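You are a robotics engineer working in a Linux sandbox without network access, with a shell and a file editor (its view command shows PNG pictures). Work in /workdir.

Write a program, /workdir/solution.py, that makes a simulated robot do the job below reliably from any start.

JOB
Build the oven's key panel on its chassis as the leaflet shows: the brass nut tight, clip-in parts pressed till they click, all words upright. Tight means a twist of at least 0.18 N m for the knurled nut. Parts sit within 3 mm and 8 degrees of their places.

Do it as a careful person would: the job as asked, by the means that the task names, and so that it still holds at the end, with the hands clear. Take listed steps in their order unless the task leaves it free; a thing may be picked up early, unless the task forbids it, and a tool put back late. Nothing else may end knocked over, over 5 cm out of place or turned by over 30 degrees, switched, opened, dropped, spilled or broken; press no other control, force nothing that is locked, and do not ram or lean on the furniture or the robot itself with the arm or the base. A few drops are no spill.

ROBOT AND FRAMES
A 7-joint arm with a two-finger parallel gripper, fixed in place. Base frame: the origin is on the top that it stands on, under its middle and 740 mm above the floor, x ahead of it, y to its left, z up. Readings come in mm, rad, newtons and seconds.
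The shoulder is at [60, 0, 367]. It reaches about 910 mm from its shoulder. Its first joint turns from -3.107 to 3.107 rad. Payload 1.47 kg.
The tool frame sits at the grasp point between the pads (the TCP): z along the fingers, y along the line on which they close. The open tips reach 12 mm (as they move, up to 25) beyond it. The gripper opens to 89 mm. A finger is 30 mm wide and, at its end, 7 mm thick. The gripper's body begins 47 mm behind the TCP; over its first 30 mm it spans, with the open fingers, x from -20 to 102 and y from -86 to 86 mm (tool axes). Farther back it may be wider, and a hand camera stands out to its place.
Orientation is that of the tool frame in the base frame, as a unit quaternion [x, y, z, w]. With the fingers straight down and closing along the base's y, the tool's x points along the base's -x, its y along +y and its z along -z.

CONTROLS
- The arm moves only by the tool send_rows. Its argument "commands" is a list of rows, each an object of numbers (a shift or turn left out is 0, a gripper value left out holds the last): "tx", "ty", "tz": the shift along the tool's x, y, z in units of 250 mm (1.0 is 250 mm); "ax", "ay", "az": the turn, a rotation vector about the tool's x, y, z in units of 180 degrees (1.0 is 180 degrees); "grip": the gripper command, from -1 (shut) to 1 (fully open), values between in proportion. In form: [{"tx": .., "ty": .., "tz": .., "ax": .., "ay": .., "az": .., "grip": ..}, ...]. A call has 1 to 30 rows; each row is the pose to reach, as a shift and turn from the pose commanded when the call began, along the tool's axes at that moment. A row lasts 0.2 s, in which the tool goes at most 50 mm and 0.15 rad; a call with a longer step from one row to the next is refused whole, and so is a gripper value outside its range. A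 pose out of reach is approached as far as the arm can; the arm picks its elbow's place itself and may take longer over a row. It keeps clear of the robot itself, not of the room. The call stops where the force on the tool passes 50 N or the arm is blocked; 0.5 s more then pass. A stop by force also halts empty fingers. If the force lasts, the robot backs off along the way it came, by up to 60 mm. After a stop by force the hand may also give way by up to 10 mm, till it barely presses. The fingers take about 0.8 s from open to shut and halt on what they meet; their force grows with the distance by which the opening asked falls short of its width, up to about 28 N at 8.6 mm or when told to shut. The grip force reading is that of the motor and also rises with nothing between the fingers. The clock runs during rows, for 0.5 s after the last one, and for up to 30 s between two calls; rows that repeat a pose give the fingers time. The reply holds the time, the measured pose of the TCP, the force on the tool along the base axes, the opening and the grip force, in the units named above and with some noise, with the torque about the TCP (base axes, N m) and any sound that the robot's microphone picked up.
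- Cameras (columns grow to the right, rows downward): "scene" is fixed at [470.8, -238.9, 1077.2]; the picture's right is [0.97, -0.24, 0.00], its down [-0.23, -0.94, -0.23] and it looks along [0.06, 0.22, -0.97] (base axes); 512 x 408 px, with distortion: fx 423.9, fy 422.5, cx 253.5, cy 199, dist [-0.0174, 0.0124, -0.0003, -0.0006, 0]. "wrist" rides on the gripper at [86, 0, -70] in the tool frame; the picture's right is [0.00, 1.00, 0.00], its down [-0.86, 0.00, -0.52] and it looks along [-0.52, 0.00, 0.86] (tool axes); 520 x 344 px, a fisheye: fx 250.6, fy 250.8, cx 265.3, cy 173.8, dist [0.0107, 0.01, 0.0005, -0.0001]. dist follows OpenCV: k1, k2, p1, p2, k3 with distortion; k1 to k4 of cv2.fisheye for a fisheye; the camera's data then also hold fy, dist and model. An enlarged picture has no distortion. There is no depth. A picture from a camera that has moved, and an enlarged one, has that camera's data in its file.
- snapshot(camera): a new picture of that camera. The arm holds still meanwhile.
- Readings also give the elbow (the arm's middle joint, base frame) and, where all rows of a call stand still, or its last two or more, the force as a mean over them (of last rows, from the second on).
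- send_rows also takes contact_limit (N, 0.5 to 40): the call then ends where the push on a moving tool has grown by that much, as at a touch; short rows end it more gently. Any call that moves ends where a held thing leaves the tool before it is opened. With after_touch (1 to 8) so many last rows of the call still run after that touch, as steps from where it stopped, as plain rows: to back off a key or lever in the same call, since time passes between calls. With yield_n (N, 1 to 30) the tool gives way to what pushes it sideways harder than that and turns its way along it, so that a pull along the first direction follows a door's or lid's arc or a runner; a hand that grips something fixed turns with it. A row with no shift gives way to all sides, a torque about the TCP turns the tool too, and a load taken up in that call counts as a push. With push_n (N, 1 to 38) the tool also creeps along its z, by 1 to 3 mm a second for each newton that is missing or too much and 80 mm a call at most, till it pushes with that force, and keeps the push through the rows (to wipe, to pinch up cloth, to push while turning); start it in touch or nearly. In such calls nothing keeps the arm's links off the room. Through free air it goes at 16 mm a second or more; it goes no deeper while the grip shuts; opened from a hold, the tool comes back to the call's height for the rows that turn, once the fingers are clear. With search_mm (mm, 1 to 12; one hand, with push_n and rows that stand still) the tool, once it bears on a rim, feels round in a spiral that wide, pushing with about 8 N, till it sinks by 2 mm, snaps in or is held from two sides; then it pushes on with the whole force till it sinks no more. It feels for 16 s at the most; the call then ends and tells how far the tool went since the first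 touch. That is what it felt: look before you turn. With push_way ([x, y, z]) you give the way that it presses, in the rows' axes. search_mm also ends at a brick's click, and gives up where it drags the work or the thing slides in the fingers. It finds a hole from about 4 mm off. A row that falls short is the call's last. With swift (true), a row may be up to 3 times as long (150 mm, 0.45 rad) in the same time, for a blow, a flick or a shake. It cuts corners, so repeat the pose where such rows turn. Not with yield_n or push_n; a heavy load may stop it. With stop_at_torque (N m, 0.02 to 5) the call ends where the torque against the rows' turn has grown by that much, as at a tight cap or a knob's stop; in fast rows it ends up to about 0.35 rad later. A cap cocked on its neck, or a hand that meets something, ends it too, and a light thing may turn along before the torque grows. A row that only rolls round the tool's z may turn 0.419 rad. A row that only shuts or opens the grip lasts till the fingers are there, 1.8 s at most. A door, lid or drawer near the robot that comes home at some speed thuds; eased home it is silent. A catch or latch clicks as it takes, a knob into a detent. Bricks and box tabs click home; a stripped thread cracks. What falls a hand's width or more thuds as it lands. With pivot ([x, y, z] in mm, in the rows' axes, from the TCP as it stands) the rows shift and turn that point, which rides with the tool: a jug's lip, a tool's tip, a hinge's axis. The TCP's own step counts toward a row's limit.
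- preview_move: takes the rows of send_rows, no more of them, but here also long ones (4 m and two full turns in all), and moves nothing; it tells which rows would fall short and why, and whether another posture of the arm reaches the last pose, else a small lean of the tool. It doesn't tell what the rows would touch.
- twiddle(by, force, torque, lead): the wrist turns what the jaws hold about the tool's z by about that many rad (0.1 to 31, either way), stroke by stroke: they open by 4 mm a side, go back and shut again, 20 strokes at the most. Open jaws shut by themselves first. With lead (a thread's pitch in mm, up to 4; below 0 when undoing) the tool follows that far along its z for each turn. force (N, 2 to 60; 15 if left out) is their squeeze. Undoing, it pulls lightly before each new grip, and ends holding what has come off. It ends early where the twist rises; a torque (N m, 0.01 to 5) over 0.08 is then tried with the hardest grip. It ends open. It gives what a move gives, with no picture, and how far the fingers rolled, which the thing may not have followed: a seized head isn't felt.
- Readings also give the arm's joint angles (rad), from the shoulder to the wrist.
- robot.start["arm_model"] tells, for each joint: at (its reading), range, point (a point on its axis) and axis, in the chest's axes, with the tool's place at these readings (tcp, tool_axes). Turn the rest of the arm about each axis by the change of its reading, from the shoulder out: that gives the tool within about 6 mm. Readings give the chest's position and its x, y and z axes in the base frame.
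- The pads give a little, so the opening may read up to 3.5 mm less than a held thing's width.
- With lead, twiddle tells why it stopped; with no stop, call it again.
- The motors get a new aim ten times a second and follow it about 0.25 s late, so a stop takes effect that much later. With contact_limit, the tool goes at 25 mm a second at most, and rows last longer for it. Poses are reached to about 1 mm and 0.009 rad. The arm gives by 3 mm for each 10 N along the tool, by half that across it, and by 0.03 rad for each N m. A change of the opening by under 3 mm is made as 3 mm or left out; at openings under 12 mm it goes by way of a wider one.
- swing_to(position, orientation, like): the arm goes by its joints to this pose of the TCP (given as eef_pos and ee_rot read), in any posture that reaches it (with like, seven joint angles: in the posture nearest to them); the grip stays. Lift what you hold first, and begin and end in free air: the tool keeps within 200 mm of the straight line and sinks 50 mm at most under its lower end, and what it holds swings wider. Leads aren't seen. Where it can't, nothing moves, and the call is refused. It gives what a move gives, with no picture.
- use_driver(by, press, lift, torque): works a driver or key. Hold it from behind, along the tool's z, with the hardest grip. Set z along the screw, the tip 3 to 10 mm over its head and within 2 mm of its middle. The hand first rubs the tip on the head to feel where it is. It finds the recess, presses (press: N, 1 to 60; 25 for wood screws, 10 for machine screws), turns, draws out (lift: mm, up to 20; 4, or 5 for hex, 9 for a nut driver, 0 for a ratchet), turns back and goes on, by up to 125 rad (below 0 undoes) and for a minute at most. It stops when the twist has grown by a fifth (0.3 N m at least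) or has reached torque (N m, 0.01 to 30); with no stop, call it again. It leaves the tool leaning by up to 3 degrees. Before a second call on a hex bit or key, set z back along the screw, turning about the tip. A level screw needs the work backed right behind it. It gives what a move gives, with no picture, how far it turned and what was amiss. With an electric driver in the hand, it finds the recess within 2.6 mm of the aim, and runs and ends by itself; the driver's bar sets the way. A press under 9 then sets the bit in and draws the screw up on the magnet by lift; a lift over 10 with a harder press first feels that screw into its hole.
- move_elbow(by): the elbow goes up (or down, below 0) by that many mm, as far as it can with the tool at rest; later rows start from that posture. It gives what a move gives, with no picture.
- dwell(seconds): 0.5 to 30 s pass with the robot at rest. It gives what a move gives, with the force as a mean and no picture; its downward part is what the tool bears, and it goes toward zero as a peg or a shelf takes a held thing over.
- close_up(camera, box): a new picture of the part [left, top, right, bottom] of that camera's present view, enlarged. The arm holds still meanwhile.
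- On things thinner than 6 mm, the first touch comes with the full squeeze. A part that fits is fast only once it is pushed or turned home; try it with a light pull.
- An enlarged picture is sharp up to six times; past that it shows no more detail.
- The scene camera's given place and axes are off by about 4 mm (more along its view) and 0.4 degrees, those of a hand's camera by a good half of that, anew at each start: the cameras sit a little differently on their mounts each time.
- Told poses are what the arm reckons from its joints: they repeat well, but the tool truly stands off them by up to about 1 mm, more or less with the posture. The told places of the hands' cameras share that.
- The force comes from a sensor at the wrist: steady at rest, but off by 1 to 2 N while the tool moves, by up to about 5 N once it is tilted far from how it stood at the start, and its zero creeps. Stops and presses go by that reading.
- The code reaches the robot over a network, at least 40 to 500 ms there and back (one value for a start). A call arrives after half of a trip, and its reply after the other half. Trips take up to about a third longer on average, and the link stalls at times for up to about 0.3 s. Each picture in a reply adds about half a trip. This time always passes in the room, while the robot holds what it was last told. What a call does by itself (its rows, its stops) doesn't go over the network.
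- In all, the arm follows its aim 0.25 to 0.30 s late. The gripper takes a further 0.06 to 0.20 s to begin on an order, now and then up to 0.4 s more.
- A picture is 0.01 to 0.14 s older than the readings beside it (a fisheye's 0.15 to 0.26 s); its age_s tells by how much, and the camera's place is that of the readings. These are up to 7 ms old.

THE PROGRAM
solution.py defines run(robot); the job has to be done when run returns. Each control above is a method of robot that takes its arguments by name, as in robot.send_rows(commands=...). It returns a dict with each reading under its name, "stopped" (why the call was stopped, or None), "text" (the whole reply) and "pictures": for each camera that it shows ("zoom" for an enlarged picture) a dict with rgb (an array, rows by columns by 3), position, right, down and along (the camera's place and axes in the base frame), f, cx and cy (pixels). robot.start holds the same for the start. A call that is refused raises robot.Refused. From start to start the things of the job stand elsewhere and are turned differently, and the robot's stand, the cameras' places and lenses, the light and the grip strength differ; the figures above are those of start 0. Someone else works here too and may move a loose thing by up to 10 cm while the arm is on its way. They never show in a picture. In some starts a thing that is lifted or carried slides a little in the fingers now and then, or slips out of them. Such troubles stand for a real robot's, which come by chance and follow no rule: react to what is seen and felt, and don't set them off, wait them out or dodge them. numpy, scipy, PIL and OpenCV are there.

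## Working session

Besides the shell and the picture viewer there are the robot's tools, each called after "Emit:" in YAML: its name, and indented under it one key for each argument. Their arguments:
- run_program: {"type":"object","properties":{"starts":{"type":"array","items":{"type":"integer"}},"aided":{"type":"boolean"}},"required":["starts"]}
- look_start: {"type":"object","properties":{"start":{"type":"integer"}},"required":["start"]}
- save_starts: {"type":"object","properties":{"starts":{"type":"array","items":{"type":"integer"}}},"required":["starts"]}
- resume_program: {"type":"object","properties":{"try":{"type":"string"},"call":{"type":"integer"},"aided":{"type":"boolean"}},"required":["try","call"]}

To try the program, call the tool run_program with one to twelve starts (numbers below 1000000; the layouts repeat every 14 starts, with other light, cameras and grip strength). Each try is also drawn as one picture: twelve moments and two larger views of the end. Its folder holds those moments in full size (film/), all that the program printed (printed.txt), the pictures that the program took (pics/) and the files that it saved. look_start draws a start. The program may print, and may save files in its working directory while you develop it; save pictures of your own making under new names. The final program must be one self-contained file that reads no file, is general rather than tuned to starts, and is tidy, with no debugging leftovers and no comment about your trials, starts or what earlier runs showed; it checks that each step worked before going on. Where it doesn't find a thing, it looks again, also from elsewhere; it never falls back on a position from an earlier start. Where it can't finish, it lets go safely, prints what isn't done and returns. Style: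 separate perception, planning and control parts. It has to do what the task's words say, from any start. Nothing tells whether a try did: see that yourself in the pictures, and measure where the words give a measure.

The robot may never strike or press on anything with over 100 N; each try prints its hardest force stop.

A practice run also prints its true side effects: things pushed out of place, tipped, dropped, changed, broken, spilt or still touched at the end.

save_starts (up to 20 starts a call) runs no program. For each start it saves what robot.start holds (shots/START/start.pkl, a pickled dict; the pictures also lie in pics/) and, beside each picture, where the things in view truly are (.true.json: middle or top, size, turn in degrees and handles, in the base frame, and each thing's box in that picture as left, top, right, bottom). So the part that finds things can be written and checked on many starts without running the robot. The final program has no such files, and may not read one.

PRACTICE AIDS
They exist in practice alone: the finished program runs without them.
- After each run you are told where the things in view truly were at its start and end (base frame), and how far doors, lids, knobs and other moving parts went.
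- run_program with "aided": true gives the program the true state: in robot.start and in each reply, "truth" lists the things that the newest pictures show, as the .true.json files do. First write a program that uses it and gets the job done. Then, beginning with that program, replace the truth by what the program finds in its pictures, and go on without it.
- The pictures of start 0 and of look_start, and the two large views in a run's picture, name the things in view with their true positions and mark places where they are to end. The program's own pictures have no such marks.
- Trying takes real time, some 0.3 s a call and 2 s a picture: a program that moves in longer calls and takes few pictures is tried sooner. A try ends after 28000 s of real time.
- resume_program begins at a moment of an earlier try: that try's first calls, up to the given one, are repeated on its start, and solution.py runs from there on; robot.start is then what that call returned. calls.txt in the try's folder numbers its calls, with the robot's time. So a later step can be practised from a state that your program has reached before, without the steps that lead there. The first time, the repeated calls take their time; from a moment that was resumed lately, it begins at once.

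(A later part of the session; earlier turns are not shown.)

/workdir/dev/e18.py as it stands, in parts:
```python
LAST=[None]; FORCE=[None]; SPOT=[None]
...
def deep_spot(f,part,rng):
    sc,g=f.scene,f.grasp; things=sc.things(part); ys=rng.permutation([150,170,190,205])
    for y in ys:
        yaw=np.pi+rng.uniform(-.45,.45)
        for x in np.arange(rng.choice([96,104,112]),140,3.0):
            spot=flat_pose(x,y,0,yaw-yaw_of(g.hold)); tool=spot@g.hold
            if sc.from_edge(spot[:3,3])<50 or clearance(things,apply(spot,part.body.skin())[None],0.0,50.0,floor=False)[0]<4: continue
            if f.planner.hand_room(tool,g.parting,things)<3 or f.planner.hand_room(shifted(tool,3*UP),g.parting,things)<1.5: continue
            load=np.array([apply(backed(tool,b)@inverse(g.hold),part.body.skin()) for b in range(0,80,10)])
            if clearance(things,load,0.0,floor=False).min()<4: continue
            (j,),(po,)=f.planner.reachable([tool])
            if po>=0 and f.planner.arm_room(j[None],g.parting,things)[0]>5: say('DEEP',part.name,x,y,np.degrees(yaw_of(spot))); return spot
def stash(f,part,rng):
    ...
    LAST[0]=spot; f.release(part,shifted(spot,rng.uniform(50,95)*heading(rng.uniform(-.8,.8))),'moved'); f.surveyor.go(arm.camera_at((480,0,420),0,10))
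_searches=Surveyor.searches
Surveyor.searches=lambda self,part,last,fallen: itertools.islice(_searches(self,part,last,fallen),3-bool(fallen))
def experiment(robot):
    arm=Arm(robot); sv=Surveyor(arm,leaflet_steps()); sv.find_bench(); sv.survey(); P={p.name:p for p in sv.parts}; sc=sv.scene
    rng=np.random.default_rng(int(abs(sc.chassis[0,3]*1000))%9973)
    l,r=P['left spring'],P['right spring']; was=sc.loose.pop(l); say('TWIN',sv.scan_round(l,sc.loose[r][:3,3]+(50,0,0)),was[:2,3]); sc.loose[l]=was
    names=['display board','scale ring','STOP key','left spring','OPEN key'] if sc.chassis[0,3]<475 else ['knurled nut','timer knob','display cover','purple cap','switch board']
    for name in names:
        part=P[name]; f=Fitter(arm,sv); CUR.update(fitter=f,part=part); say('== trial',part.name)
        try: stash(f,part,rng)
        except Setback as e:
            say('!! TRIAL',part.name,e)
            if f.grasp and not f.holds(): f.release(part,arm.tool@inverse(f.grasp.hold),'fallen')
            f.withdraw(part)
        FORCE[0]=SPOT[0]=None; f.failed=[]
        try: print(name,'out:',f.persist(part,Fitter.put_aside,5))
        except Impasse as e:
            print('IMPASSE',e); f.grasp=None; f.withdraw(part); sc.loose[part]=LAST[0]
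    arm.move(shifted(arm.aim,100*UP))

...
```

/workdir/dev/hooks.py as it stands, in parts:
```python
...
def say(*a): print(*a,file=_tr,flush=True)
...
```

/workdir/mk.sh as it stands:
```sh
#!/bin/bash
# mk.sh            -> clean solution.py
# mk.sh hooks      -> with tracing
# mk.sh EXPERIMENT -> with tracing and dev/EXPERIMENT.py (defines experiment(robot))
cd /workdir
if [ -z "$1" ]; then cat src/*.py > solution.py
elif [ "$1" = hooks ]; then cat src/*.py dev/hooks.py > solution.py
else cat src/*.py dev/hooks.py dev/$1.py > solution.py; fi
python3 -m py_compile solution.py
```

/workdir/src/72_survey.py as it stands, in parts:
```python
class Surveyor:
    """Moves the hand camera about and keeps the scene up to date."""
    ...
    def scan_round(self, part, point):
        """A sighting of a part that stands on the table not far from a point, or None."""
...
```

```bash
cd /workdir; ls -la --time-style=full-iso runs/039_* | head -40; for d in runs/039_*; do echo $d; grep -E "trial|DEEP|STEEP|TRIAL|IMPASSE|out:" $d/trace.txt $d/printed.txt | cut -c1-200; done; cat dev/hooks.py | head -60
```

```text
runs/039_start101:
total 10944
drwxr-xr-x   4 agent agent    4096 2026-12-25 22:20:01.873797317 +0000 .
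drwxr-xr-x 183 agent agent    4096 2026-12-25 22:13:04.957779732 +0000 ..
-rw-r--r--   1 agent agent    2300 1970-01-01 00:00:00.000000000 +0000 calls.txt
drwxr-xr-x   2 agent agent    4096 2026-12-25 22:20:01.757797312 +0000 film
-rw-r--r--   1 agent agent 1190380 1970-01-01 00:00:00.000000000 +0000 film.png
-rw-r--r--   1 agent agent 9828068 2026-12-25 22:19:40.837796429 +0000 log.pkl
drwxr-xr-x   2 agent agent    4096 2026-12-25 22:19:14.970745241 +0000 pics
-rw-r--r--   1 agent agent     105 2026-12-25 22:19:38.985796351 +0000 printed.txt
-rw-r--r--   1 agent agent  140610 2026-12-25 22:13:04.965279112 +0000 solution.py
-rw-r--r--   1 agent agent   13699 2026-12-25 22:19:40.444181231 +0000 trace.txt

runs/039_start96:
total 12032
drwxr-xr-x   4 agent agent     4096 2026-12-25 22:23:49.917806935 +0000 .
drwxr-xr-x 183 agent agent     4096 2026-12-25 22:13:04.957779732 +0000 ..
-rw-r--r--   1 agent agent     3759 1970-01-01 00:00:00.000000000 +0000 calls.txt
drwxr-xr-x   2 agent agent     4096 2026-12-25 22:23:49.809806931 +0000 film
-rw-r--r--   1 agent agent  1276636 1970-01-01 00:00:00.000000000 +0000 film.png
-rw-r--r--   1 agent agent 10844755 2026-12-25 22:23:14.549805444 +0000 log.pkl
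drwxr-xr-x   2 agent agent     4096 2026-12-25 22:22:21.975894817 +0000 pics
-rw-r--r--   1 agent agent      462 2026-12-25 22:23:12.249805347 +0000 printed.txt
-rw-r--r--   1 agent agent   140610 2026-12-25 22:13:04.370580167 +0000 solution.py
-rw-r--r--   1 agent agent    21671 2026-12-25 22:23:13.921805417 +0000 trace.txt
runs/039_start101
runs/039_start101/trace.txt:== trial display board
runs/039_start101/trace.txt:NO DEEP display board
runs/039_start101/trace.txt:!! display board out: True
runs/039_start101/trace.txt:== trial scale ring
runs/039_start101/trace.txt:NO DEEP scale ring
runs/039_start101/trace.txt:!! scale ring out: True
runs/039_start101/trace.txt:== trial STOP key
runs/039_start101/trace.txt:NO DEEP STOP key
runs/039_start101/trace.txt:!! STOP key out: True
runs/039_start101/trace.txt:== trial left spring
runs/039_start101/trace.txt:NO STEEP left spring
runs/039_start101/trace.txt:!! left spring out: True
runs/039_start101/trace.txt:== trial OPEN key
runs/039_start101/trace.txt:NO DEEP OPEN key
runs/039_start101/trace.txt:!! OPEN key out: True
runs/039_start101/printed.txt:display board out: True
runs/039_start101/printed.txt:scale ring out: True
runs/039_start101/printed.txt:STOP key out: True
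runs/039_start101/printed.txt:left spring out: True
runs/039_start101/printed.txt:OPEN key out: True
runs/039_start96
runs/039_start96/trace.txt:== trial knurled nut
runs/039_start96/trace.txt:DEEP knurled nut 123.0 170 169.74500179351975
runs/039_start96/trace.txt:!! IMPASSE the knurled nut was not found
runs/039_start96/trace.txt:== trial timer knob
runs/039_start96/trace.txt:NO DEEP timer knob
runs/039_start96/trace.txt:!! timer knob out: True
runs/039_start96/trace.txt:== trial display cover
runs/039_start96/trace.txt:NO DEEP display cover
runs/039_start96/trace.txt:!! display cover out: True
runs/039_start96/trace.txt:== trial purple cap
runs/039_start96/trace.txt:DEEP purple cap 125.0 205 165.12863972673028
runs/039_start96/trace.txt:!! purple cap out: True
runs/039_start96/trace.txt:== trial switch board
runs/039_start96/trace.txt:NO DEEP switch board
runs/039_start96/trace.txt:!! switch board out: False
runs/039_start96/printed.txt:IMPASSE the knurled nut was not found
runs/039_start96/printed.txt:timer knob out: True
runs/039_start96/printed.txt:display cover out: True
runs/039_start96/printed.txt:purple cap out: True
runs/039_start96/printed.txt:switch board out: False

# ---- dev hooks ----
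import pickle,time,sys,functools
np.set_printoptions(precision=2,suppress=True,linewidth=200)
_tr=open('trace.txt','w')
def say(*a): print(*a,file=_tr,flush=True)
_print=print
def print(*a,**k):
    _print(*a,**k)
    if 'file' not in k: say('!!',*a)
LOG=[]; VERB=[True]; NCALL=[0]; START=[None]; CUR={}
_SKIP=('time','eef_pos','ee_rot','wrist_force','ft_torque','opening','grasp_force','joint angles','elbow','chest position','chest axes',"joints allow a turn about the tool's z of",'mean force','truth')
def _where():
    f=sys._getframe(2); names=[]; part=None
    while f:
        n=f.f_code.co_name
        if n not in('call','_logged','move','look','w','advance','searches','<module>','run','build','fit','_run','<genexpr>','leg') and f.f_globals is globals():
            names.append(n)
            if part is None and isinstance(f.f_locals.get('part'),Part) and n not in('<listcomp>',): part=f.f_locals['part']
        f=f.f_back
    return '/'.join(names[:2][::-1]),part
_call=Arm.call
def _logged(self,control,**a):
    NCALL[0]+=1; tag,part=_where()
    try: r=_call(self,control,**a)
    except Setback as e:
        say('%3d REFUSED %s %s'%(NCALL[0],tag,e)); raise
    if r.get('pictures'):
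        p=list(r['pictures'].values())[0]
        LOG.append(dict(n=NCALL[0],pic=p,tool=self.tool,o=self.opening,truth=r.get('truth'),corr=self.correction.copy(),tag=tag+' '+(part.name if part else '')))
        if 'scene' in CUR and CUR['scene']: s=CUR['scene']; LOG[-1].update(chassis=s.chassis,loose={p.name:T for p,T in s.loose.items()},fitted=[p.name for p in s.fitted],table=s.table,edge=s.edge,fix=[T for _,T in s.fixtures])
        say('%3d %s #%d %s'%(NCALL[0],control,len(LOG)-1,LOG[-1]['tag']))
    elif 'eef_pos' in r:
        extra=[l[:200] for l in r['text'].split('\n') if l.split(':')[0] not in _SKIP and 'changed by as much as was asked' not in l]
        say('%3d %-9s %s t=%.1f p=%s F=%s T=%s o=%.1f g=%.0f %s%s'%(NCALL[0],control,tag,r['time'],r['eef_pos'],r['wrist_force'],r['ft_torque'],r['opening'],r['grasp_force'],'STOP ' if r['stopped'] else '',extra or ''))
    return r
Arm.call=_logged
def after(owner,name,note):
    f=getattr(owner,name) if owner else globals()[name]
    @functools.wraps(f)
    def w(*a,**k):
        r=f(*a,**k); note(r,*a); return r
    setattr(owner,name,w) if owner else globals().__setitem__(name,w)
def before(owner,name,note):
    f=getattr(owner,name)
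    @functools.wraps(f)
    def w(*a,**k):
        note(*a); return f(*a,**k)
    setattr(owner,name,w)
def _caller(): 
    f=sys._getframe(3)
    return f.f_code.co_name,f.f_locals
after(None,'sight_standing',lambda r,kin,view,guess,*a: say('  sight',kin[0].name,'' if r.part is kin[0] else 'IS '+r.part.name,'q %.2f'%r.quality,r.legible,r.pose[:2,3]-guess[:2,3],'%.1f'%np.degrees(wrap(yaw_of(r.pose)-yaw_of(guess))),'at',r.pose[:3,3]))
after(None,'has_slid',lambda r,*a: r and say('  SLID'))
def _refined(r,shape,views,guess,*a):
    name,loc=_caller()
    if name=='line_up': say('  base %.2f %.2f'%(r.score,r.seen),(r.pose@inverse(guess)@loc['seat']-loc['seat'])[:3,3])
    if name in('confirm','is_home'): say('  done %.2f %.2f'%(r.score,r.seen),(r.pose-guess)[:3,3],np.degrees(turn_of(inverse(guess)@r.pose)))
after(None,'refine',_refined)
before(Fitter,'close_on',lambda f,part,g: say('grasp',part.name,'direct',g.direct,'cost %.1f'%g.cost,'open',g.opening,g.joints))
```

```bash
cd /workdir; cat runs/039_start96/printed.txt; sed -n '/== trial switch board/,$p' runs/039_start96/trace.txt | cut -c1-170
```

```text
knurled nut: the jaws did not get it
knurled nut: the jaws did not get it
IMPASSE the knurled nut was not found
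timer knob out: True
display cover out: True
purple cap out: True
switch board: no free spot was found to set it down
switch board: no free spot was found to set it down
switch board: no free spot was found to set it down
switch board: no free spot was found to set it down
switch board: no free spot was found to set it down
switch board out: False
== trial switch board
176 swing_to  travel/swing t=396.7 p=[500.6, 52.6, 303.9] F=[-0.3, 0.3, 0.0] T=[-0.04, -0.04, 0.0] o=28.7 g=0 
177 swing_to  travel/swing t=400.3 p=[359.4, 152.3, 58.6] F=[-0.5, 0.2, 0.4] T=[0.05, -0.04, 0.06] o=28.7 g=0 
178 send_rows forced_take/take t=401.8 p=[357.2, 109.6, 36.7] F=[-0.6, 0.1, 0.3] T=[0.05, -0.05, 0.07] o=81.5 g=0 
179 close_up #38 take/sight switch board
  sight switch board  q 0.66 True [-0.39  0.31] 0.0 at [353.2   65.43   0.05]
  twist 0 pitch 62 (72, 72) at [353.2   65.43   0.05]
grasp switch board direct False cost 29.8 open 82 [ 1.55  1.02 -0.7   1.99 -0.02  1.22  2.47]
180 send_rows take/close_on t=404.6 p=[354.9, 86.3, 23.7] F=[-0.8, 0.2, 0.3] T=[0.04, -0.06, 0.1] o=81.5 g=0 
181 send_rows take/close_on t=406.4 p=[354.8, 86.2, 23.8] F=[-0.6, 0.3, 0.6] T=[0.04, -0.04, 0.08] o=71.9 g=28 
182 send_rows take/close_on t=407.5 p=[354.6, 86.3, 38.8] F=[-0.6, 0.1, 0.1] T=[0.03, -0.05, 0.07] o=71.9 g=28 
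NO DEEP switch board
!! switch board: no free spot was found to set it down
183 send_rows persist/withdraw t=410.0 p=[355.0, 86.6, 113.7] F=[-0.6, 0.5, 0.4] T=[0.05, -0.05, 0.06] o=71.9 g=28 
!! switch board: no free spot was found to set it down
184 send_rows persist/withdraw t=412.4 p=[354.5, 86.3, 188.7] F=[-0.9, 0.3, 0.0] T=[0.03, -0.07, 0.1] o=71.9 g=28 
!! switch board: no free spot was found to set it down
!! switch board: no free spot was found to set it down
!! switch board: no free spot was found to set it down
185 send_rows give_up/feel t=422.7 p=[355.2, 86.6, 128.8] F=[-0.7, 0.2, 0.2] T=[0.04, -0.07, 0.09] o=71.9 g=27 
186 send_rows give_up/feel t=429.4 p=[354.7, 86.5, 69.9] F=[-0.6, 0.3, 0.4] T=[0.07, -0.06, 0.07] o=71.9 g=28 
187 send_rows give_up/feel t=435.1 p=[355.0, 86.5, 23.9] F=[-0.8, 0.2, 1.2] T=[0.05, -0.04, 0.07] o=71.9 g=28 STOP 
  >> touch [-146.43  -80.48  -23.82] [ 0.1 -0.1  1.2] []
188 send_rows persist/give_up t=436.2 p=[355.0, 86.5, 23.8] F=[-0.8, 0.2, 0.5] T=[0.05, -0.07, 0.1] o=76.0 g=0 
!! switch board out: False
189 send_rows experiment t=437.6 p=[354.7, 86.0, 124.0] F=[-0.8, 0.4, 0.5] T=[0.05, -0.07, 0.09] o=76.0 g=0 
```

```bash
cd /workdir; cat src/52*.py
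```

```text
STANDOFF = 75.0    # how far back along the fingers a reach begins and ends
CARRY_HEIGHT = 30.0    # of a carried part over the table; the tallest loose part passes under it


def clearance(things, points, pads, reach=12.0, floor=True):
    """For each row of points, how far it keeps from the things, less each point's pad; reach at the most."""
    pads = np.broadcast_to(pads, points.shape[:-1])
    gaps = np.minimum(points[..., 2] - pads + 3.0 if floor else pads + reach, reach)
    grow, low, high = reach + pads.max(), points.min((0, 1)), points.max((0, 1))
    for shape, place in things:
        corners = apply(place, box_corners(*shape.bounds))
        first, last = corners.min(0) - grow, corners.max(0) + grow
        if (first < high).all() and (last > low).all():
            near = points[..., 2] < last[2]
            near[near] = ((points[near] > first) & (points[near] < last)).all(-1)
            if near.any():
                gaps[near] = np.minimum(gaps[near], shape.gap(apply(inverse(place), points[near])) - pads[near])
    return gaps.min(-1)


@lru_cache(maxsize=None)
def hand_points(opening, step):
    """Points over the hand, each with the room that it needs."""
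    fingers, palm = finger_shape(opening).skin(step), palm_shape(opening).skin(20.0)
    return np.r_[fingers, palm], np.r_[np.zeros(len(fingers)), np.full(len(palm), 4.0)]


@lru_cache(maxsize=None)
def tip_points(opening):
    """Points round the ends of the fingers."""
    sides = (opening / 2, opening / 2 + 7, -opening / 2, -opening / 2 - 7)
    return np.array(list(itertools.product(np.linspace(-15, 15, 7), sides, [tip_reach(opening)])))


def carried(tools, points):
    return points @ tools[:, :3, :3].transpose(0, 2, 1) + tools[:, None, :3, 3]


def backed(tool, by):
    return tool @ pose((0, 0, -by))


def outward(frame):
    """A half turn for a frame whose x points back at the robot, where the wrist is at its limit; otherwise none."""
    return flat_pose(0, 0, 0, np.pi * (frame[0, 0] < -0.5))


@dataclass
class Grasp:
    place: np.ndarray            # the part's pose
    hold: np.ndarray             # the tool's pose in the part's frame
    widths: tuple                # the least and the most that the shut jaws may read
    opening: float
    direct: bool                 # the part can be fitted as it is held
    cost: float
    landing: tuple = (np.eye(4), np.eye(4))    # on a spot of the table: its pose as it is let go, and then at rest
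    joints: np.ndarray = None    # of the arm at the standoff

    @property
    def tool(self):
        return self.place @ self.hold

    @property
    def parting(self):
        """The opening that lets the part go on the table."""
        return min(self.widths[1] + 9, FULL_OPENING)


def hold_on(body, across, pitch, offset, tips):
    """A hold across the body's width (0) or length (1), or None where the pads would get too little of it."""
    width, length = body.size[1 - across], body.size[across]
    turn = tool_pose((0, 0, 0), across * np.pi / 2, pitch)
    tip = tip_reach(width)
    height = tips - apply(turn, [(-15, 0, tip), (15, 0, tip)])[:, 2].min()
    pad = apply(turn, list(itertools.product(np.arange(-14, 15.0), [0], tip - np.arange(2.5, 25)))) + height * UP
    pad = pad[pad[:, 2] < body.deck][:, [across, 2]]
    if len(pad) == 0:
        return None
    middle = pad[:, 0].mean() - offset
    bite = pad[np.abs(pad[:, 0] - middle) < (1.5 if body.round else length / 2 - 2)]
    if len(bite) < (8 if body.round else 24) or np.ptp(bite[:, 1]) < 2.0:
        return None
    return shifted(turn, height * UP - middle * heading(across * np.pi / 2))


def settled(hold):
    """A hold as it is once the pads have turned the part square to them and centred it."""
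    hold = flat_pose(0, 0, 0, -wrap(np.arctan2(hold[1, 1], hold[0, 1]), np.pi / 2)) @ hold
    return hold @ pose((0, inverse(hold)[1, 3] + 4 * hold[2, 1], 0))


@lru_cache(maxsize=None)
def holds_for(body):
    """The ways to hold a body: (hold, least and most width between the pads, whether it suits the fitting, cost)."""
    holds = list(web_holds(body)) if body.web else []
    heights = sorted({body.tips, 2.0, max(body.deck - 5.5, 2.0)})
    for across, pitch, offset, tips in itertools.product(
            (0,) if body.round else (0, 1), (0, 15, 25, 35, 45, 53, 62, -12, -20),
            (0, -4, 4, -8, 8, -12, 12, -16, 16, -24, 24), heights):
        width, hold = body.size[1 - across], hold_on(body, across, np.radians(pitch), offset, tips)
        if hold is None or width > FULL_OPENING - 4:
            continue
        suits = across == 0 and pitch == 0 and abs(offset) <= 4 and tips >= body.tips
        cost = 0.3 * abs(offset) + abs(pitch) / 12 + 0.5 * across + (0.4 * (tips - body.tips) if suits else 0.15 * tips)
        cost += 12 * (pitch > 55 or abs(offset) > 16)    # a last resort, as for a part under the robot's plate
        holds.append((hold, (width, width), suits, cost))
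        if tips == 2.0 and (offset == 0 or pitch > 55 and offset <= -16):
            holds += [(*askew, False, cost + extra) for *askew, extra in askew_holds(body, hold, across, offset)]
    return holds


def askew_holds(body, hold, across, offset):
    """For tight corners and the edge of the reach: the hand leans to one finger, or is turned against the sides."""
    width, length = body.size[1 - across], body.size[across]
    tip, bite = tip_reach(width), pose(offset * heading(across * np.pi / 2))
    twists = (0,) if body.round else (0, 15, -15, 30, -30, 45, -45)
    for lean, twist in itertools.product(np.radians((0, 7, -7)), np.radians(twists)):
        sine, cosine = abs(np.sin(twist)), np.cos(twist)
        span = min((width + 30 * sine) / cosine, width * cosine + length * sine) + 12 * abs(lean)
        if (lean or twist) and abs(lean) * (span + 10) < body.size[2] - 7 and span < FULL_OPENING - 4:
            leaning = hold @ pose((0, 0, tip), (lean, 0, 0)) @ pose((0, 0, -tip))
            leaning = shifted(leaning, abs(lean) * (span / 2 + 10) * UP)
            least = min(body.head) if twist else body.head[1 - across]
            twisted = bite @ flat_pose(0, 0, 0, twist) @ inverse(bite) @ leaning
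            yield twisted, (least, span), 40 * abs(lean) + 18 * abs(twist)


def web_holds(body, depth=5.0):
    """The corners of the pitched fingers dip into two windows in the body's top and take what is between them."""
    width, rows = body.web
    for pitch, y in itertools.product(np.radians((40, 50, 58)), rows):
        corner = (0, y + depth * (np.tan(pitch) - 1 / np.tan(pitch)) / 2, body.size[2] - depth)
        yield tool_pose(corner, np.pi / 2, pitch) @ pose((15, 0, -tip_reach(width))), (width, width), False, 12.0


def landings(body, held):
    """Ways to put down a body that lies so in the tool frame: (its pose as it is let go, as it comes to lie, cost).

    It may be let go on an edge, if it is sure to fall from there on one of its faces.
    """
    for pitch in np.radians(np.arange(-30, 63, 4)):
        let_go = body.on_ground(tool_pose((0, 0, 0), 0, pitch) @ held)
        lying = body.on_face(let_go)
        rising = np.abs(let_go[2, :3])
        _, beside, face = np.argsort(rising)
        tilt, tipping = np.arccos(min(rising[face], 1.0)), np.arctan2(body.size[beside], body.size[face])
        if tilt < np.clip(tipping - 0.11, 0.06, 0.6):
            quarter_turns = 1 - round(lying[2, 2])
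            yield let_go, lying, 25 * quarter_turns + 8 * (tilt / tipping) ** 2 + 4 * tilt + 2 * abs(pitch)


def rescues(body, place, axis, side):
    """Grasps of a body that lies any way round, with the jaws closing along one of its axes."""
    width, across = body.size[axis], side * place[:3, axis]
    face = body.centre + grid(max(body.size) * 0.6, 1.0, np.delete(np.eye(3), axis, 0))
    face = face[np.all([body.solid.gap(face + np.eye(3)[axis] * by * (width / 2 - 0.3)) < 0 for by in (-1, 1)], axis=0)]
    if len(face) == 0 or width > FULL_OPENING - 4:
        return
    for pitch in np.radians(np.arange(-25, 58, 5)):
        turn = tool_pose(apply(place, body.centre), np.arctan2(across[0], -across[1]), 0, -np.arcsin(across[2]))
        turn = turn @ pose(turn=(0, pitch, 0))
        held = inverse(turn) @ place
        contact = apply(held, face)[:, ::2]
        depths = contact[:, 1].min() + 4.5 * 1.12 ** np.arange(15)
        tips = np.array(list(itertools.product(np.arange(-18, 19, 2.0), depths)))
        from_tips = contact - tips[:, None]
        bite = ((np.abs(from_tips[..., 0]) < 14) & (from_tips[..., 1] < -2.5)).sum(1)
        ends = box_corners((-15, -width / 2 - 9, 0), (15, width / 2 + 9, 0))[::2]
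        corners = np.insert(tips, 1, 0, axis=1)[:, None] + ends
        costs, ways = np.full(len(tips), np.inf), [None] * len(tips)
        for *landing, cost in landings(body, held):
            better = (apply(landing[0] @ inverse(held), corners)[..., 2].min(1) > 1.0) & (cost < costs)
            costs[better], ways = cost, [landing if new else old for new, old in zip(better, ways)]
        costs += 100 / np.maximum(bite, 1) + 0.05 * np.abs(tips[:, 0]) + 2 * abs(pitch) + 4 * abs(across[2])
        for index in np.nonzero((bite >= 10) & (apply(turn, corners)[..., 2].min(1) > 1.2) & (costs < np.inf))[0]:
            hold = inverse(held) @ pose((tips[index, 0], 0, tips[index, 1] - tip_reach(width)))
            for gap, gap_cost in ((4, 0), (2, 1.5)):
                yield Grasp(place, hold, (width, width + 1), min(width + 2 * gap, FULL_OPENING), False,
                            costs[index] + gap_cost, ways[index])


class Planner:
    REGRASP_COST = 10.0
    EASY_ROOM = 3.5

    def __init__(self, kinematics, scene):
        self.kinematics, self.scene = kinematics, scene

    def hand_room(self, tool, opening, things, backs=(0, 12, 28, 50, STANDOFF)):
        """The least clearance of the hand on its way along the fingers to a pose."""
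        points, pads = hand_points(round(opening), 3.5)
        return clearance(things, carried(np.array([backed(tool, by) for by in backs]), points), pads).min()

    def way_out(self, part, tool, opening, by):
        """The tool pose so far above this one, or so far back along the fingers where it is tight above."""
        things = self.scene.things(part)
        return max((shifted(tool, by * UP), backed(tool, by)),
                   key=lambda out: min(self.hand_room(out, opening, things, (0,)), by / 4))

    def link_room(self, joints, things):
        """The clearance of the upper arm, the forearm and the wrist for rows of joint angles."""
        tools, centres, axes = self.kinematics.forward(joints)
        shoulder, elbow, wrist = centres[:, 1], centres[:, 3], centres[:, 5]
        forearm = wrist + axes[:, 4] * ((elbow - wrist) * axes[:, 4]).sum(1, keepdims=True)
        flange = tools[:, :3, 3] - 150 * tools[:, :3, 2]
        links = (((shoulder + 2 * elbow) / 3, elbow, 3), (forearm, wrist, 8), (wrist, flange, 5))
        points = np.concatenate([np.linspace(*link, axis=1) for link in links], 1)
        return clearance(things, points, np.interp(np.arange(16), (0, 2, 11, 13), (70, 80, 80, 55)))

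    def arm_room(self, joints, opening, things, load=()):
        """The clearance of the hand, its load and the links for rows of joint angles."""
        tools = self.kinematics.forward(joints)[0]
        points, pads = hand_points(round(opening), 8.0)
        points, pads = np.r_[points, np.reshape(load, (-1, 3))], np.r_[pads, np.zeros(len(load))]
        return np.minimum(clearance(things, carried(tools, points), pads), self.link_room(joints, things))

    def reachable(self, tools, choices=None):
        """Joint angles at the standoffs of tool poses, and the first posture (or -1) that goes on to each pose."""
        ends = np.reshape([(backed(tool, STANDOFF), tool) for tool in tools], (-1, 2, 4, 4))
        found, postures = np.zeros((len(ends), 7)), np.full(len(ends), -1)
        distances = np.linalg.norm(ends[:, 1, :2, 3], axis=1)
        for posture, (_, _, (near, far)) in enumerate(self.kinematics.POSTURES[:choices]):
            left = (postures < 0) & (distances > near) & (distances < far)
            if left.any():
                joints, within = self.kinematics.solve(ends[left], posture)
                found[left] = joints[::2]
                smooth = np.abs(joints[::2] - joints[1::2]).max(1) < 1.0
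                postures[left] = np.where(within[::2] & within[1::2] & smooth, posture, -1)
        return found, postures

    def suits_seat(self, part, hold, width):
        """Whether a part held so can be put home and let go, even if the hand is a little off along the part."""
        tool, things = self.scene.seat(part) @ hold, self.scene.things(part)
        return all(self.hand_room(tool @ pose((off, 0, 0)), opening, things, (0,)) > 0.6
                   for off in (-2, 2) for opening in (width, width + RELEASE))

    def grasps(self, part, place):
        """Every grasp of a part at a pose, before the room and the arm's reach are considered."""
        body = part.body
        if not stands(place):
            turns = np.arange(0, np.pi, np.pi / 12) if body.round else (0,)
            for turn, axis, side in itertools.product(turns, range(3), (1, -1)):
                turned = body.tidied(place) @ flat_pose(0, 0, 0, turn)
                if abs(turned[2, axis]) < 0.55 and not (body.round and (axis == 0 or axis == 2 and turn)):
                    yield from rescues(body, turned, axis, side)
            return
        turns = np.arange(0, 2 * np.pi, np.pi / 12) - yaw_of(place) if body.round else (0, np.pi)
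        facing = outward(self.scene.seat(part))
        for hold, widths, suits, cost in holds_for(body):
            hold = facing @ hold
            suits = suits and self.suits_seat(part, hold, widths[0])
            for turn, (gap, gap_cost) in itertools.product(turns, ((5, 0), (3, 0.7), (1.8, 2))):
                turned = flat_pose(0, 0, 0, turn)
                direct = suits and not (part.worded and turn)
                frames = (place, turned @ hold) if part.worded else (place @ turned, hold)
                yield Grasp(*frames, widths, min(widths[1] + 2 * gap, FULL_OPENING), direct,
                            cost + gap_cost + self.REGRASP_COST * (not direct))

    def grasp(self, part, joints_now, biases=(), spare=0.8):
        """The best grasp of a loose part; biases are (tool pose, cost) pairs for grasps turned like that pose."""
        things, best = self.scene.things(part), None
        grasps = list(self.grasps(part, self.scene.loose[part]))
        for grasp, (tool, cost) in itertools.product(grasps, biases):
            grasp.cost += cost * (np.vdot(tool[:3, :3], grasp.tool[:3, :3]) > 1 + 2 * np.cos(0.2))
        grasps.sort(key=lambda grasp: grasp.cost)
        for first in range(0, len(grasps), 150):
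            if best and grasps[first].cost > best.cost:
                break
            batch = grasps[first:first + 150]
            tips = np.array([apply(grasp.tool, tip_points(round(grasp.opening))) for grasp in batch])
            batch = list(itertools.compress(batch, clearance(things, tips, 0.0, 2.0) > spare))
            for grasp, joints, posture in zip(batch, *self.reachable([grasp.tool for grasp in batch])):
                grasp.joints = joints
                grasp.cost += 0.5 * np.abs(joints - joints_now).max() + 2 * np.clip(abs(joints[4]) - 0.8, 0, 1)
                grasp.cost += (posture > 0) * (1 + self.REGRASP_COST * grasp.direct)
                grasp.direct &= posture == 0
                beaten = best and grasp.cost >= best.cost
                if posture < 0 or beaten or self.hand_room(grasp.tool, grasp.opening, things, (0,)) < spare:
                    continue
                room = min(self.hand_room(grasp.tool, grasp.opening, things),
                           self.arm_room(joints[None], grasp.opening, things)[0])
                grasp.cost += max(4.0 - room, 0) ** 2
                letting_go = grasp.landing[0] @ grasp.hold
                lands = grasp.direct or self.hand_room(letting_go, grasp.parting, [], (0,)) > self.EASY_ROOM
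                if room > spare and lands and (not best or grasp.cost < best.cost):
                    best = grasp
        return best

    def rest_spots(self, part, grasp, near):
        """Free spots of the table for a held part; the best are near and let it be taken next the way it is fitted."""
        scene, (let_go, lying) = self.scene, grasp.landing
        things, radius = scene.things(part), np.hypot(*part.body.size[:2]) / 2
        spots = np.array(list(itertools.product(np.arange(-270, 271, 15.0), np.arange(-165, 141, 15.0), [0])))
        across = np.sign(spots[:, 0]) != np.sign(apply(inverse(scene.chassis), near)[0])
        spots = apply(scene.chassis, spots) * (1, 1, 0)
        room = clearance(things, spots[:, None] + UP * [[6], [106]], np.zeros(2), 200.0, floor=False) - radius
        awkward = np.abs(np.linalg.norm(spots[:, :2] - self.kinematics.points[0, :2], axis=1) - 490) - 120
        costs = np.linalg.norm(spots - near, axis=1) / 100 + 2 * across
        costs += np.maximum(awkward, 0) / 20 - np.minimum(room, 35) / 12
        following = (after for after in sorted(self.grasps(part, lying), key=lambda after: after.cost)
                     if self.hand_room(after.tool, after.opening, []) > self.EASY_ROOM)
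        following = list(itertools.islice(following, 1 if stands(lying) else 12))
        tool, others = let_go @ grasp.hold, []
        turns = yaw_of(grasp.tool) - yaw_of(tool) + np.pi / 6 * np.array(sorted(range(-5, 7), key=abs))
        free = (room > 10) & (scene.from_edge(spots) > 60)
        for spot in spots[free][np.argsort(costs[free])]:
            frames = np.array([flat_pose(*spot, turn) for turn in turns])
            for frame in itertools.compress(frames, self.easy(frames @ tool, itertools.repeat(grasp.parting), things)):
                afters = [frame @ after.tool for after in following]
                if any(self.easy(afters, [after.opening for after in following], things)):
                    yield frame
                else:
                    others.append(frame)
        yield from others

    def rest_spot(self, part, grasp, joints, start, blocked):
        """Where to set a held part down, away from blocked points and if possible at the end of a low path; or None."""
        spots = (spot for spot in self.rest_spots(part, grasp, start[:3, 3] * (1, 1, 0))
                 if all(np.linalg.norm(spot[:3, 3] - point) > 50 for point in blocked))
        first = None
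        for spot in itertools.islice(spots, 24):
            goal = shifted(spot @ grasp.landing[0], CARRY_HEIGHT * UP)
            if self.carry(part, grasp, joints, start, goal, vias=1) is not None:
                return spot
            first = spot if first is None else first
        return first

    def easy(self, tools, openings, things):
        """For one tool pose after the other, whether it is reached with room to spare and without a twisted wrist."""
        for tool, opening, joints, posture in zip(tools, openings, *self.reachable(tools, 1)):
            roll, spin = (1.65, 2.85) if tool[2, 2] > -0.8 else (1.0, 2.4)
            yield (posture == 0 and joints[3] > 0.95 and abs(joints[4]) < roll and abs(joints[6]) < spin
                   and self.hand_room(tool, opening, things) > self.EASY_ROOM
                   and self.arm_room(joints[None], opening, things)[0] > self.EASY_ROOM)

    def vias(self, part, start, goal, count):
        """Points to go by, the best first: ways that are short and pass little over things or near the table's edge."""
        vias = list(itertools.product(np.arange(-300, 301, 25.0), np.arange(-175, 151, 25.0), [0]))
        vias = np.r_[apply(self.scene.chassis, vias), [(start + goal) / 2]] * (1, 1, 0)
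        shares, costs = (np.arange(10)[:, None] + 0.5) / 10, 0
        for end in (start * (1, 1, 0), goal * (1, 1, 0)):
            points = (vias[:, None] + shares * (end - vias[:, None])).reshape(-1, 3)
            columns = points[:, None] + UP * [[6], [85]]
            gaps = clearance(self.scene.things(part), columns, part.body.size[1] / 2, floor=False)
            risk = 2.5 * np.clip(1 - gaps / 12, 0, 1) + 4 * np.clip(1 - self.scene.from_edge(points) / 70, 0, 1)
            costs = costs + np.linalg.norm(end - vias, axis=1) * (1 + risk.reshape(len(vias), -1).mean(1))
        for _ in range(count):
            via = vias[np.argmin(costs)]
            costs = costs + 1000 * (np.linalg.norm(vias - via, axis=1) < 55)
            yield via

    def low_path(self, part, grasp, start, via, goal, turn, at_via):
        """Tool poses that take a held part by a via, just over what is on the way, turning it before or at the via."""
        body, centre = part.body, lambda place: apply(place, part.body.centre) * (1, 1, 0)
        tilt = turn_of(inverse(start) @ flat_pose(0, 0, 0, -turn) @ goal)
        stops = [(centre(start), 0), (via, 0 if at_via else 1), (via, 1), (centre(goal), 1)]
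        places = [start]
        for (a, first), (b, last) in zip(stops, stops[1:]):
            angle = (last - first) * (abs(turn) + np.linalg.norm(tilt))
            count = int(np.ceil(max(np.linalg.norm(b - a) / 24, angle / 0.135)))
            for share in np.arange(1, count + 1) / max(count, 1):
                done = first + share * (last - first)
                lying = body.on_ground(flat_pose(0, 0, 0, done * turn) @ start @ pose(turn=done * tilt))
                places.append(shifted(lying, a + share * (b - a) + CARRY_HEIGHT * UP))
        places[0] = shifted(body.on_ground(start), centre(start) + CARRY_HEIGHT * UP)
        points = np.r_[body.skin(), apply(grasp.hold, hand_points(round(grasp.widths[0]), 8.0)[0])]
        lifts = np.arange(0, 56, 5.0)
        tried = carried(np.array([shifted(place, lift * UP) for place in places for lift in lifts]), points)
        gaps = clearance(self.scene.things(part, fixtures=False), tried, 0.0, floor=False)
        clear = gaps.reshape(len(places), -1) > 7.5
        needed = ndimage.maximum_filter1d(np.where(clear.any(1), lifts[np.argmax(clear, 1)], lifts[-1]), 3)
        needed[0] = max(needed[0], start[2, 3] - places[0][2, 3])
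        needed[-1] = max(needed[-1], goal[2, 3] - places[-1][2, 3])
        return np.array([shifted(place, lift * UP) for place, lift in zip(places, needed)] + [goal]) @ grasp.hold

    def carry(self, part, grasp, joints, start, goal, vias=6):
        """A low path for a held part that the arm can follow from its joint angles and go down from, or None."""
        things, load = self.scene.things(part), apply(inverse(grasp.hold), part.body.skin())
        turn = wrap(np.arctan2(*(goal @ grasp.hold)[1::-1, 1]) - np.arctan2(*(start @ grasp.hold)[1::-1, 1]))
        for via, at_via in itertools.product(self.vias(part, start[:3, 3], goal[:3, 3], vias), (False, True)):
            for way in (turn, turn - 2 * np.pi * np.sign(turn)):
                path = self.low_path(part, grasp, start, via, goal, way, at_via)
                angles = self.kinematics.trace([*path, shifted(path[-1], -CARRY_HEIGHT * UP)], joints)
                if angles is not None:
                    room = self.arm_room(np.r_[joints[None], angles[:-2]], grasp.widths[0], things, load)
                    if room[1:].min() > min(room[0] - 1, 5) and self.link_room(angles[-2:], things).min() > 0:
                        return path
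                    break
        return None

    def raised(self, joints):
        """Joint angles for a few places above the tool, some of them drawn towards the middle of the arm's reach."""
        tool = self.kinematics.forward(joints[None])[0][0]
        out = np.r_[tool[:2, 3] - self.kinematics.points[0, :2], 0]
        goals = [shifted(tool, up * UP + unit(out) * np.clip(470 - np.linalg.norm(out), -by, by))
                 for up, by in ((60, 0), (90, 50), (130, 110), (140, 0), (220, 200), (240, 0))]
        found, within = self.kinematics.follow(np.array(goals), np.tile(joints, (len(goals), 1)))
        return [[]] + [[angles] for angles in found[within]]

    def route(self, start, goal, opening, things, load=()):
        """Rows of joint angles that lead from the start to the goal, clear of the things."""
        middle = list(self.kinematics.solve(tool_pose(apply(self.scene.chassis, (0, -60, 280)), 0.0))[0])
        ways = [first + between + last
                for between in ([], middle) for first in self.raised(start) for last in self.raised(goal)]
        best = (-6.0, None)
        for way in sorted(ways, key=len):
            ends = np.array([start, *way, goal])
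            path = np.concatenate([np.linspace(a, b, int(np.abs(b - a).max() / 0.06) + 2)
                                   for a, b in zip(ends, ends[1:])])
            room = self.arm_room(path, opening, things, load)
            heights = self.kinematics.forward(path)[0][:, 2, 3]
            sag = min(heights[0], heights[-1], 150.0) - heights.min()
            spare = room.min() - min(room[0], room[-1], 10.0) - max(sag - 8, 0) / 8
            if spare > best[0] and room.min() > min(room[0], room[-1], 0.0) - 1:
                best = (spare, ends[1:])
            if spare > -1.0:
                break
        return best[1]
```

```bash
cd /workdir; python3 - <<'E'
s=open('dev/e18.py').read()
s=s.replace("ys=rng.permutation([150,170,190,205])\n    for y in ys:\n        yaw=np.pi+rng.uniform(-.45,.45)","ys=rng.permutation([90,110,130,150,170,190,205]*3)\n    for y in ys:\n        yaw=np.pi+rng.uniform(-.6,.6)")
s=s.replace("_searches=Surveyor.searches\nSurveyor.searches=lambda self,part,last,fallen: itertools.islice(_searches(self,part,last,fallen),3-bool(fallen))\n","")
s=s.replace("    l,r=P['left spring'],P['right spring']; was=sc.loose.pop(l); say('TWIN',sv.scan_round(l,sc.loose[r][:3,3]+(50,0,0)),was[:2,3]); sc.loose[l]=was\n","")
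s=s.replace("['display board','scale ring','STOP key','left spring','OPEN key'] if sc.chassis[0,3]<475 else ['knurled nut','timer knob','display cover','purple cap','switch board']","['display board','STOP key','timer knob'] if sc.chassis[0,3]<475 else ['knurled nut','display cover','purple cap']")
s=s.replace("        try: stash(f,part,rng)\n","        LAST[0]=None\n        try: stash(f,part,rng)\n")
s=s.replace("        FORCE[0]=SPOT[0]=None; f.failed=[]\n","        FORCE[0]=SPOT[0]=None; f.failed=[]\n        if LAST[0] is None and not f.grasp: continue\n")
open('dev/e19.py','w').write(s)
E
diff dev/e18.py dev/e19.py; ./mk.sh e19
```

```text
20c20
<     sc,g=f.scene,f.grasp; things=sc.things(part); ys=rng.permutation([150,170,190,205])
---
>     sc,g=f.scene,f.grasp; things=sc.things(part); ys=rng.permutation([90,110,130,150,170,190,205]*3)
22c22
<         yaw=np.pi+rng.uniform(-.45,.45)
---
>         yaw=np.pi+rng.uniform(-.6,.6)
41,42d40
< _searches=Surveyor.searches
< Surveyor.searches=lambda self,part,last,fallen: itertools.islice(_searches(self,part,last,fallen),3-bool(fallen))
46,47c44
<     l,r=P['left spring'],P['right spring']; was=sc.loose.pop(l); say('TWIN',sv.scan_round(l,sc.loose[r][:3,3]+(50,0,0)),was[:2,3]); sc.loose[l]=was
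<     names=['display board','scale ring','STOP key','left spring','OPEN key'] if sc.chassis[0,3]<475 else ['knurled nut','timer knob','display cover','purple cap','switch board']
---
>     names=['display board','STOP key','timer knob'] if sc.chassis[0,3]<475 else ['knurled nut','display cover','purple cap']
49a47
>         LAST[0]=None
55a54
>         if LAST[0] is None and not f.grasp: continue
```

Emit:
run_program:
  starts: [96,98]

```text
start 96: the program ran to its end; ended at 748 s after 315 calls; force stops 0; side effects: none; picture: runs/040_start96/film.png
truly, at the start (base frame, mm): scale ring middle [867.0, 112.0, 4.0], turned -121.0 degrees; coil spring middle [259.0, 270.0, 7.0], turned 33.0 degrees; coil spring middle [515.0, -55.0, 7.0], turned -174.0 degrees; display board middle [247.0, 66.0, 8.0], turned -57.0 degrees; display cover middle [354.0, 256.0, 10.0], turned -38.0 degrees; switch board middle [353.0, 66.0, 6.0], turned 177.0 degrees; key frame middle [211.0, -45.0, 9.0], turned -77.0 degrees; thaw key cap middle [639.0, 165.0, 8.0], turned 132.0 degrees; power key cap middle [599.0, 33.0, 8.0], turned 15.0 degrees; timer key cap middle [607.0, -73.0, 8.0], turned -173.0 degrees; minus key cap middle [656.0, 293.0, 8.0], turned 173.0 degrees; plate key cap middle [750.0, 290.0, 8.0], turned -132.0 degrees; plus key cap middle [687.0, -46.0, 8.0], turned 52.0 degrees; round beeper middle [151.0, 29.0, 7.0], turned -157.0 degrees; knurled nut middle [689.0, 33.0, 5.0], turned 12.0 degrees; timer knob middle [716.0, 147.0, 11.0], turned -171.0 degrees
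truly, at the end (base frame, mm): scale ring middle [867.0, 112.0, 4.0], turned -121.0 degrees; coil spring middle [259.0, 270.0, 7.0], turned 33.0 degrees; coil spring middle [515.0, -55.0, 7.0], turned -174.0 degrees; display board middle [247.0, 66.0, 8.0], turned -57.0 degrees; display cover middle [682.0, 43.0, 10.0], turned 76.0 degrees; switch board middle [353.0, 66.0, 6.0], turned 177.0 degrees; key frame middle [211.0, -45.0, 9.0], turned -77.0 degrees; thaw key cap middle [639.0, 165.0, 8.0], turned 132.0 degrees; power key cap middle [599.0, 33.0, 8.0], turned 15.0 degrees; timer key cap middle [607.0, -73.0, 8.0], turned -173.0 degrees; minus key cap middle [656.0, 293.0, 8.0], turned 173.0 degrees; plate key cap middle [441.0, -52.0, 8.0], turned -82.0 degrees; plus key cap middle [687.0, -46.0, 8.0], turned 52.0 degrees; round beeper middle [151.0, 29.0, 7.0], turned -157.0 degrees; knurled nut middle [380.0, 159.0, 5.0], turned -154.0 degrees; timer knob middle [716.0, 147.0, 11.0], turned -171.0 degrees
knurled nut: the arm was stopped on its way: the arm was blocked (hand on the robot's body); the commanded pose is now the measured one
knurled nut out: True
display cover out: True
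purple cap out: True

start 98: the program ran to its end; ended at 393 s after 169 calls; force stops 0; side effects: none; picture: runs/040_start98/film.png
truly, at the start (base frame, mm): scale ring middle [666.0, -140.0, 4.0], turned -133.0 degrees; coil spring middle [357.0, 104.0, 7.0], turned -128.0 degrees; coil spring middle [382.0, -185.0, 7.0], turned 143.0 degrees; display board middle [437.0, 72.0, 8.0], turned 54.0 degrees; display cover middle [278.0, 84.0, 10.0], turned 118.0 degrees; switch board middle [224.0, -107.0, 6.0], turned 50.0 degrees; key frame middle [359.0, -79.0, 9.0], turned 104.0 degrees; thaw key cap middle [649.0, -8.0, 8.0], turned -150.0 degrees; power key cap middle [627.0, 183.0, 8.0], turned 52.0 degrees; timer key cap middle [784.0, 49.0, 8.0], turned -6.0 degrees; minus key cap middle [717.0, 50.0, 8.0], turned 141.0 degrees; plate key cap middle [437.0, -48.0, 8.0], turned -118.0 degrees; plus key cap middle [471.0, -68.0, 8.0], turned -94.0 degrees; round beeper middle [465.0, 4.0, 7.0], turned -56.0 degrees; knurled nut middle [774.0, -69.0, 5.0], turned -44.0 degrees; timer knob middle [748.0, 166.0, 11.0], turned -39.0 degrees
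truly, at the end (base frame, mm): scale ring middle [666.0, -140.0, 4.0], turned -133.0 degrees; coil spring middle [357.0, 104.0, 7.0], turned -128.0 degrees; display board middle [437.0, 72.0, 8.0], turned 54.0 degrees; display cover middle [278.0, 84.0, 10.0], turned 118.0 degrees; switch board middle [224.0, -107.0, 6.0], turned 50.0 degrees; key frame middle [359.0, -79.0, 9.0], turned 104.0 degrees; thaw key cap middle [649.0, -8.0, 8.0], turned -150.0 degrees; power key cap middle [627.0, 183.0, 8.0], turned 52.0 degrees; timer key cap middle [784.0, 49.0, 8.0], turned -6.0 degrees; minus key cap middle [717.0, 50.0, 8.0], turned 141.0 degrees; plate key cap middle [399.0, 150.0, 8.0], turned -140.0 degrees; plus key cap middle [471.0, -68.0, 8.0], turned -94.0 degrees; round beeper middle [465.0, 4.0, 7.0], turned -56.0 degrees; knurled nut middle [118.0, 269.0, 5.0], turned 67.0 degrees; timer knob middle [748.0, 166.0, 11.0], turned -39.0 degrees; stop key cap middle [851.0, -51.0, 9.0], turned 66.0 degrees
knurled nut: no clear way was found
knurled nut: no clear way was found
knurled nut: no clear way was found
knurled nut: no clear way was found
knurled nut out: False
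purple cap out: True
```

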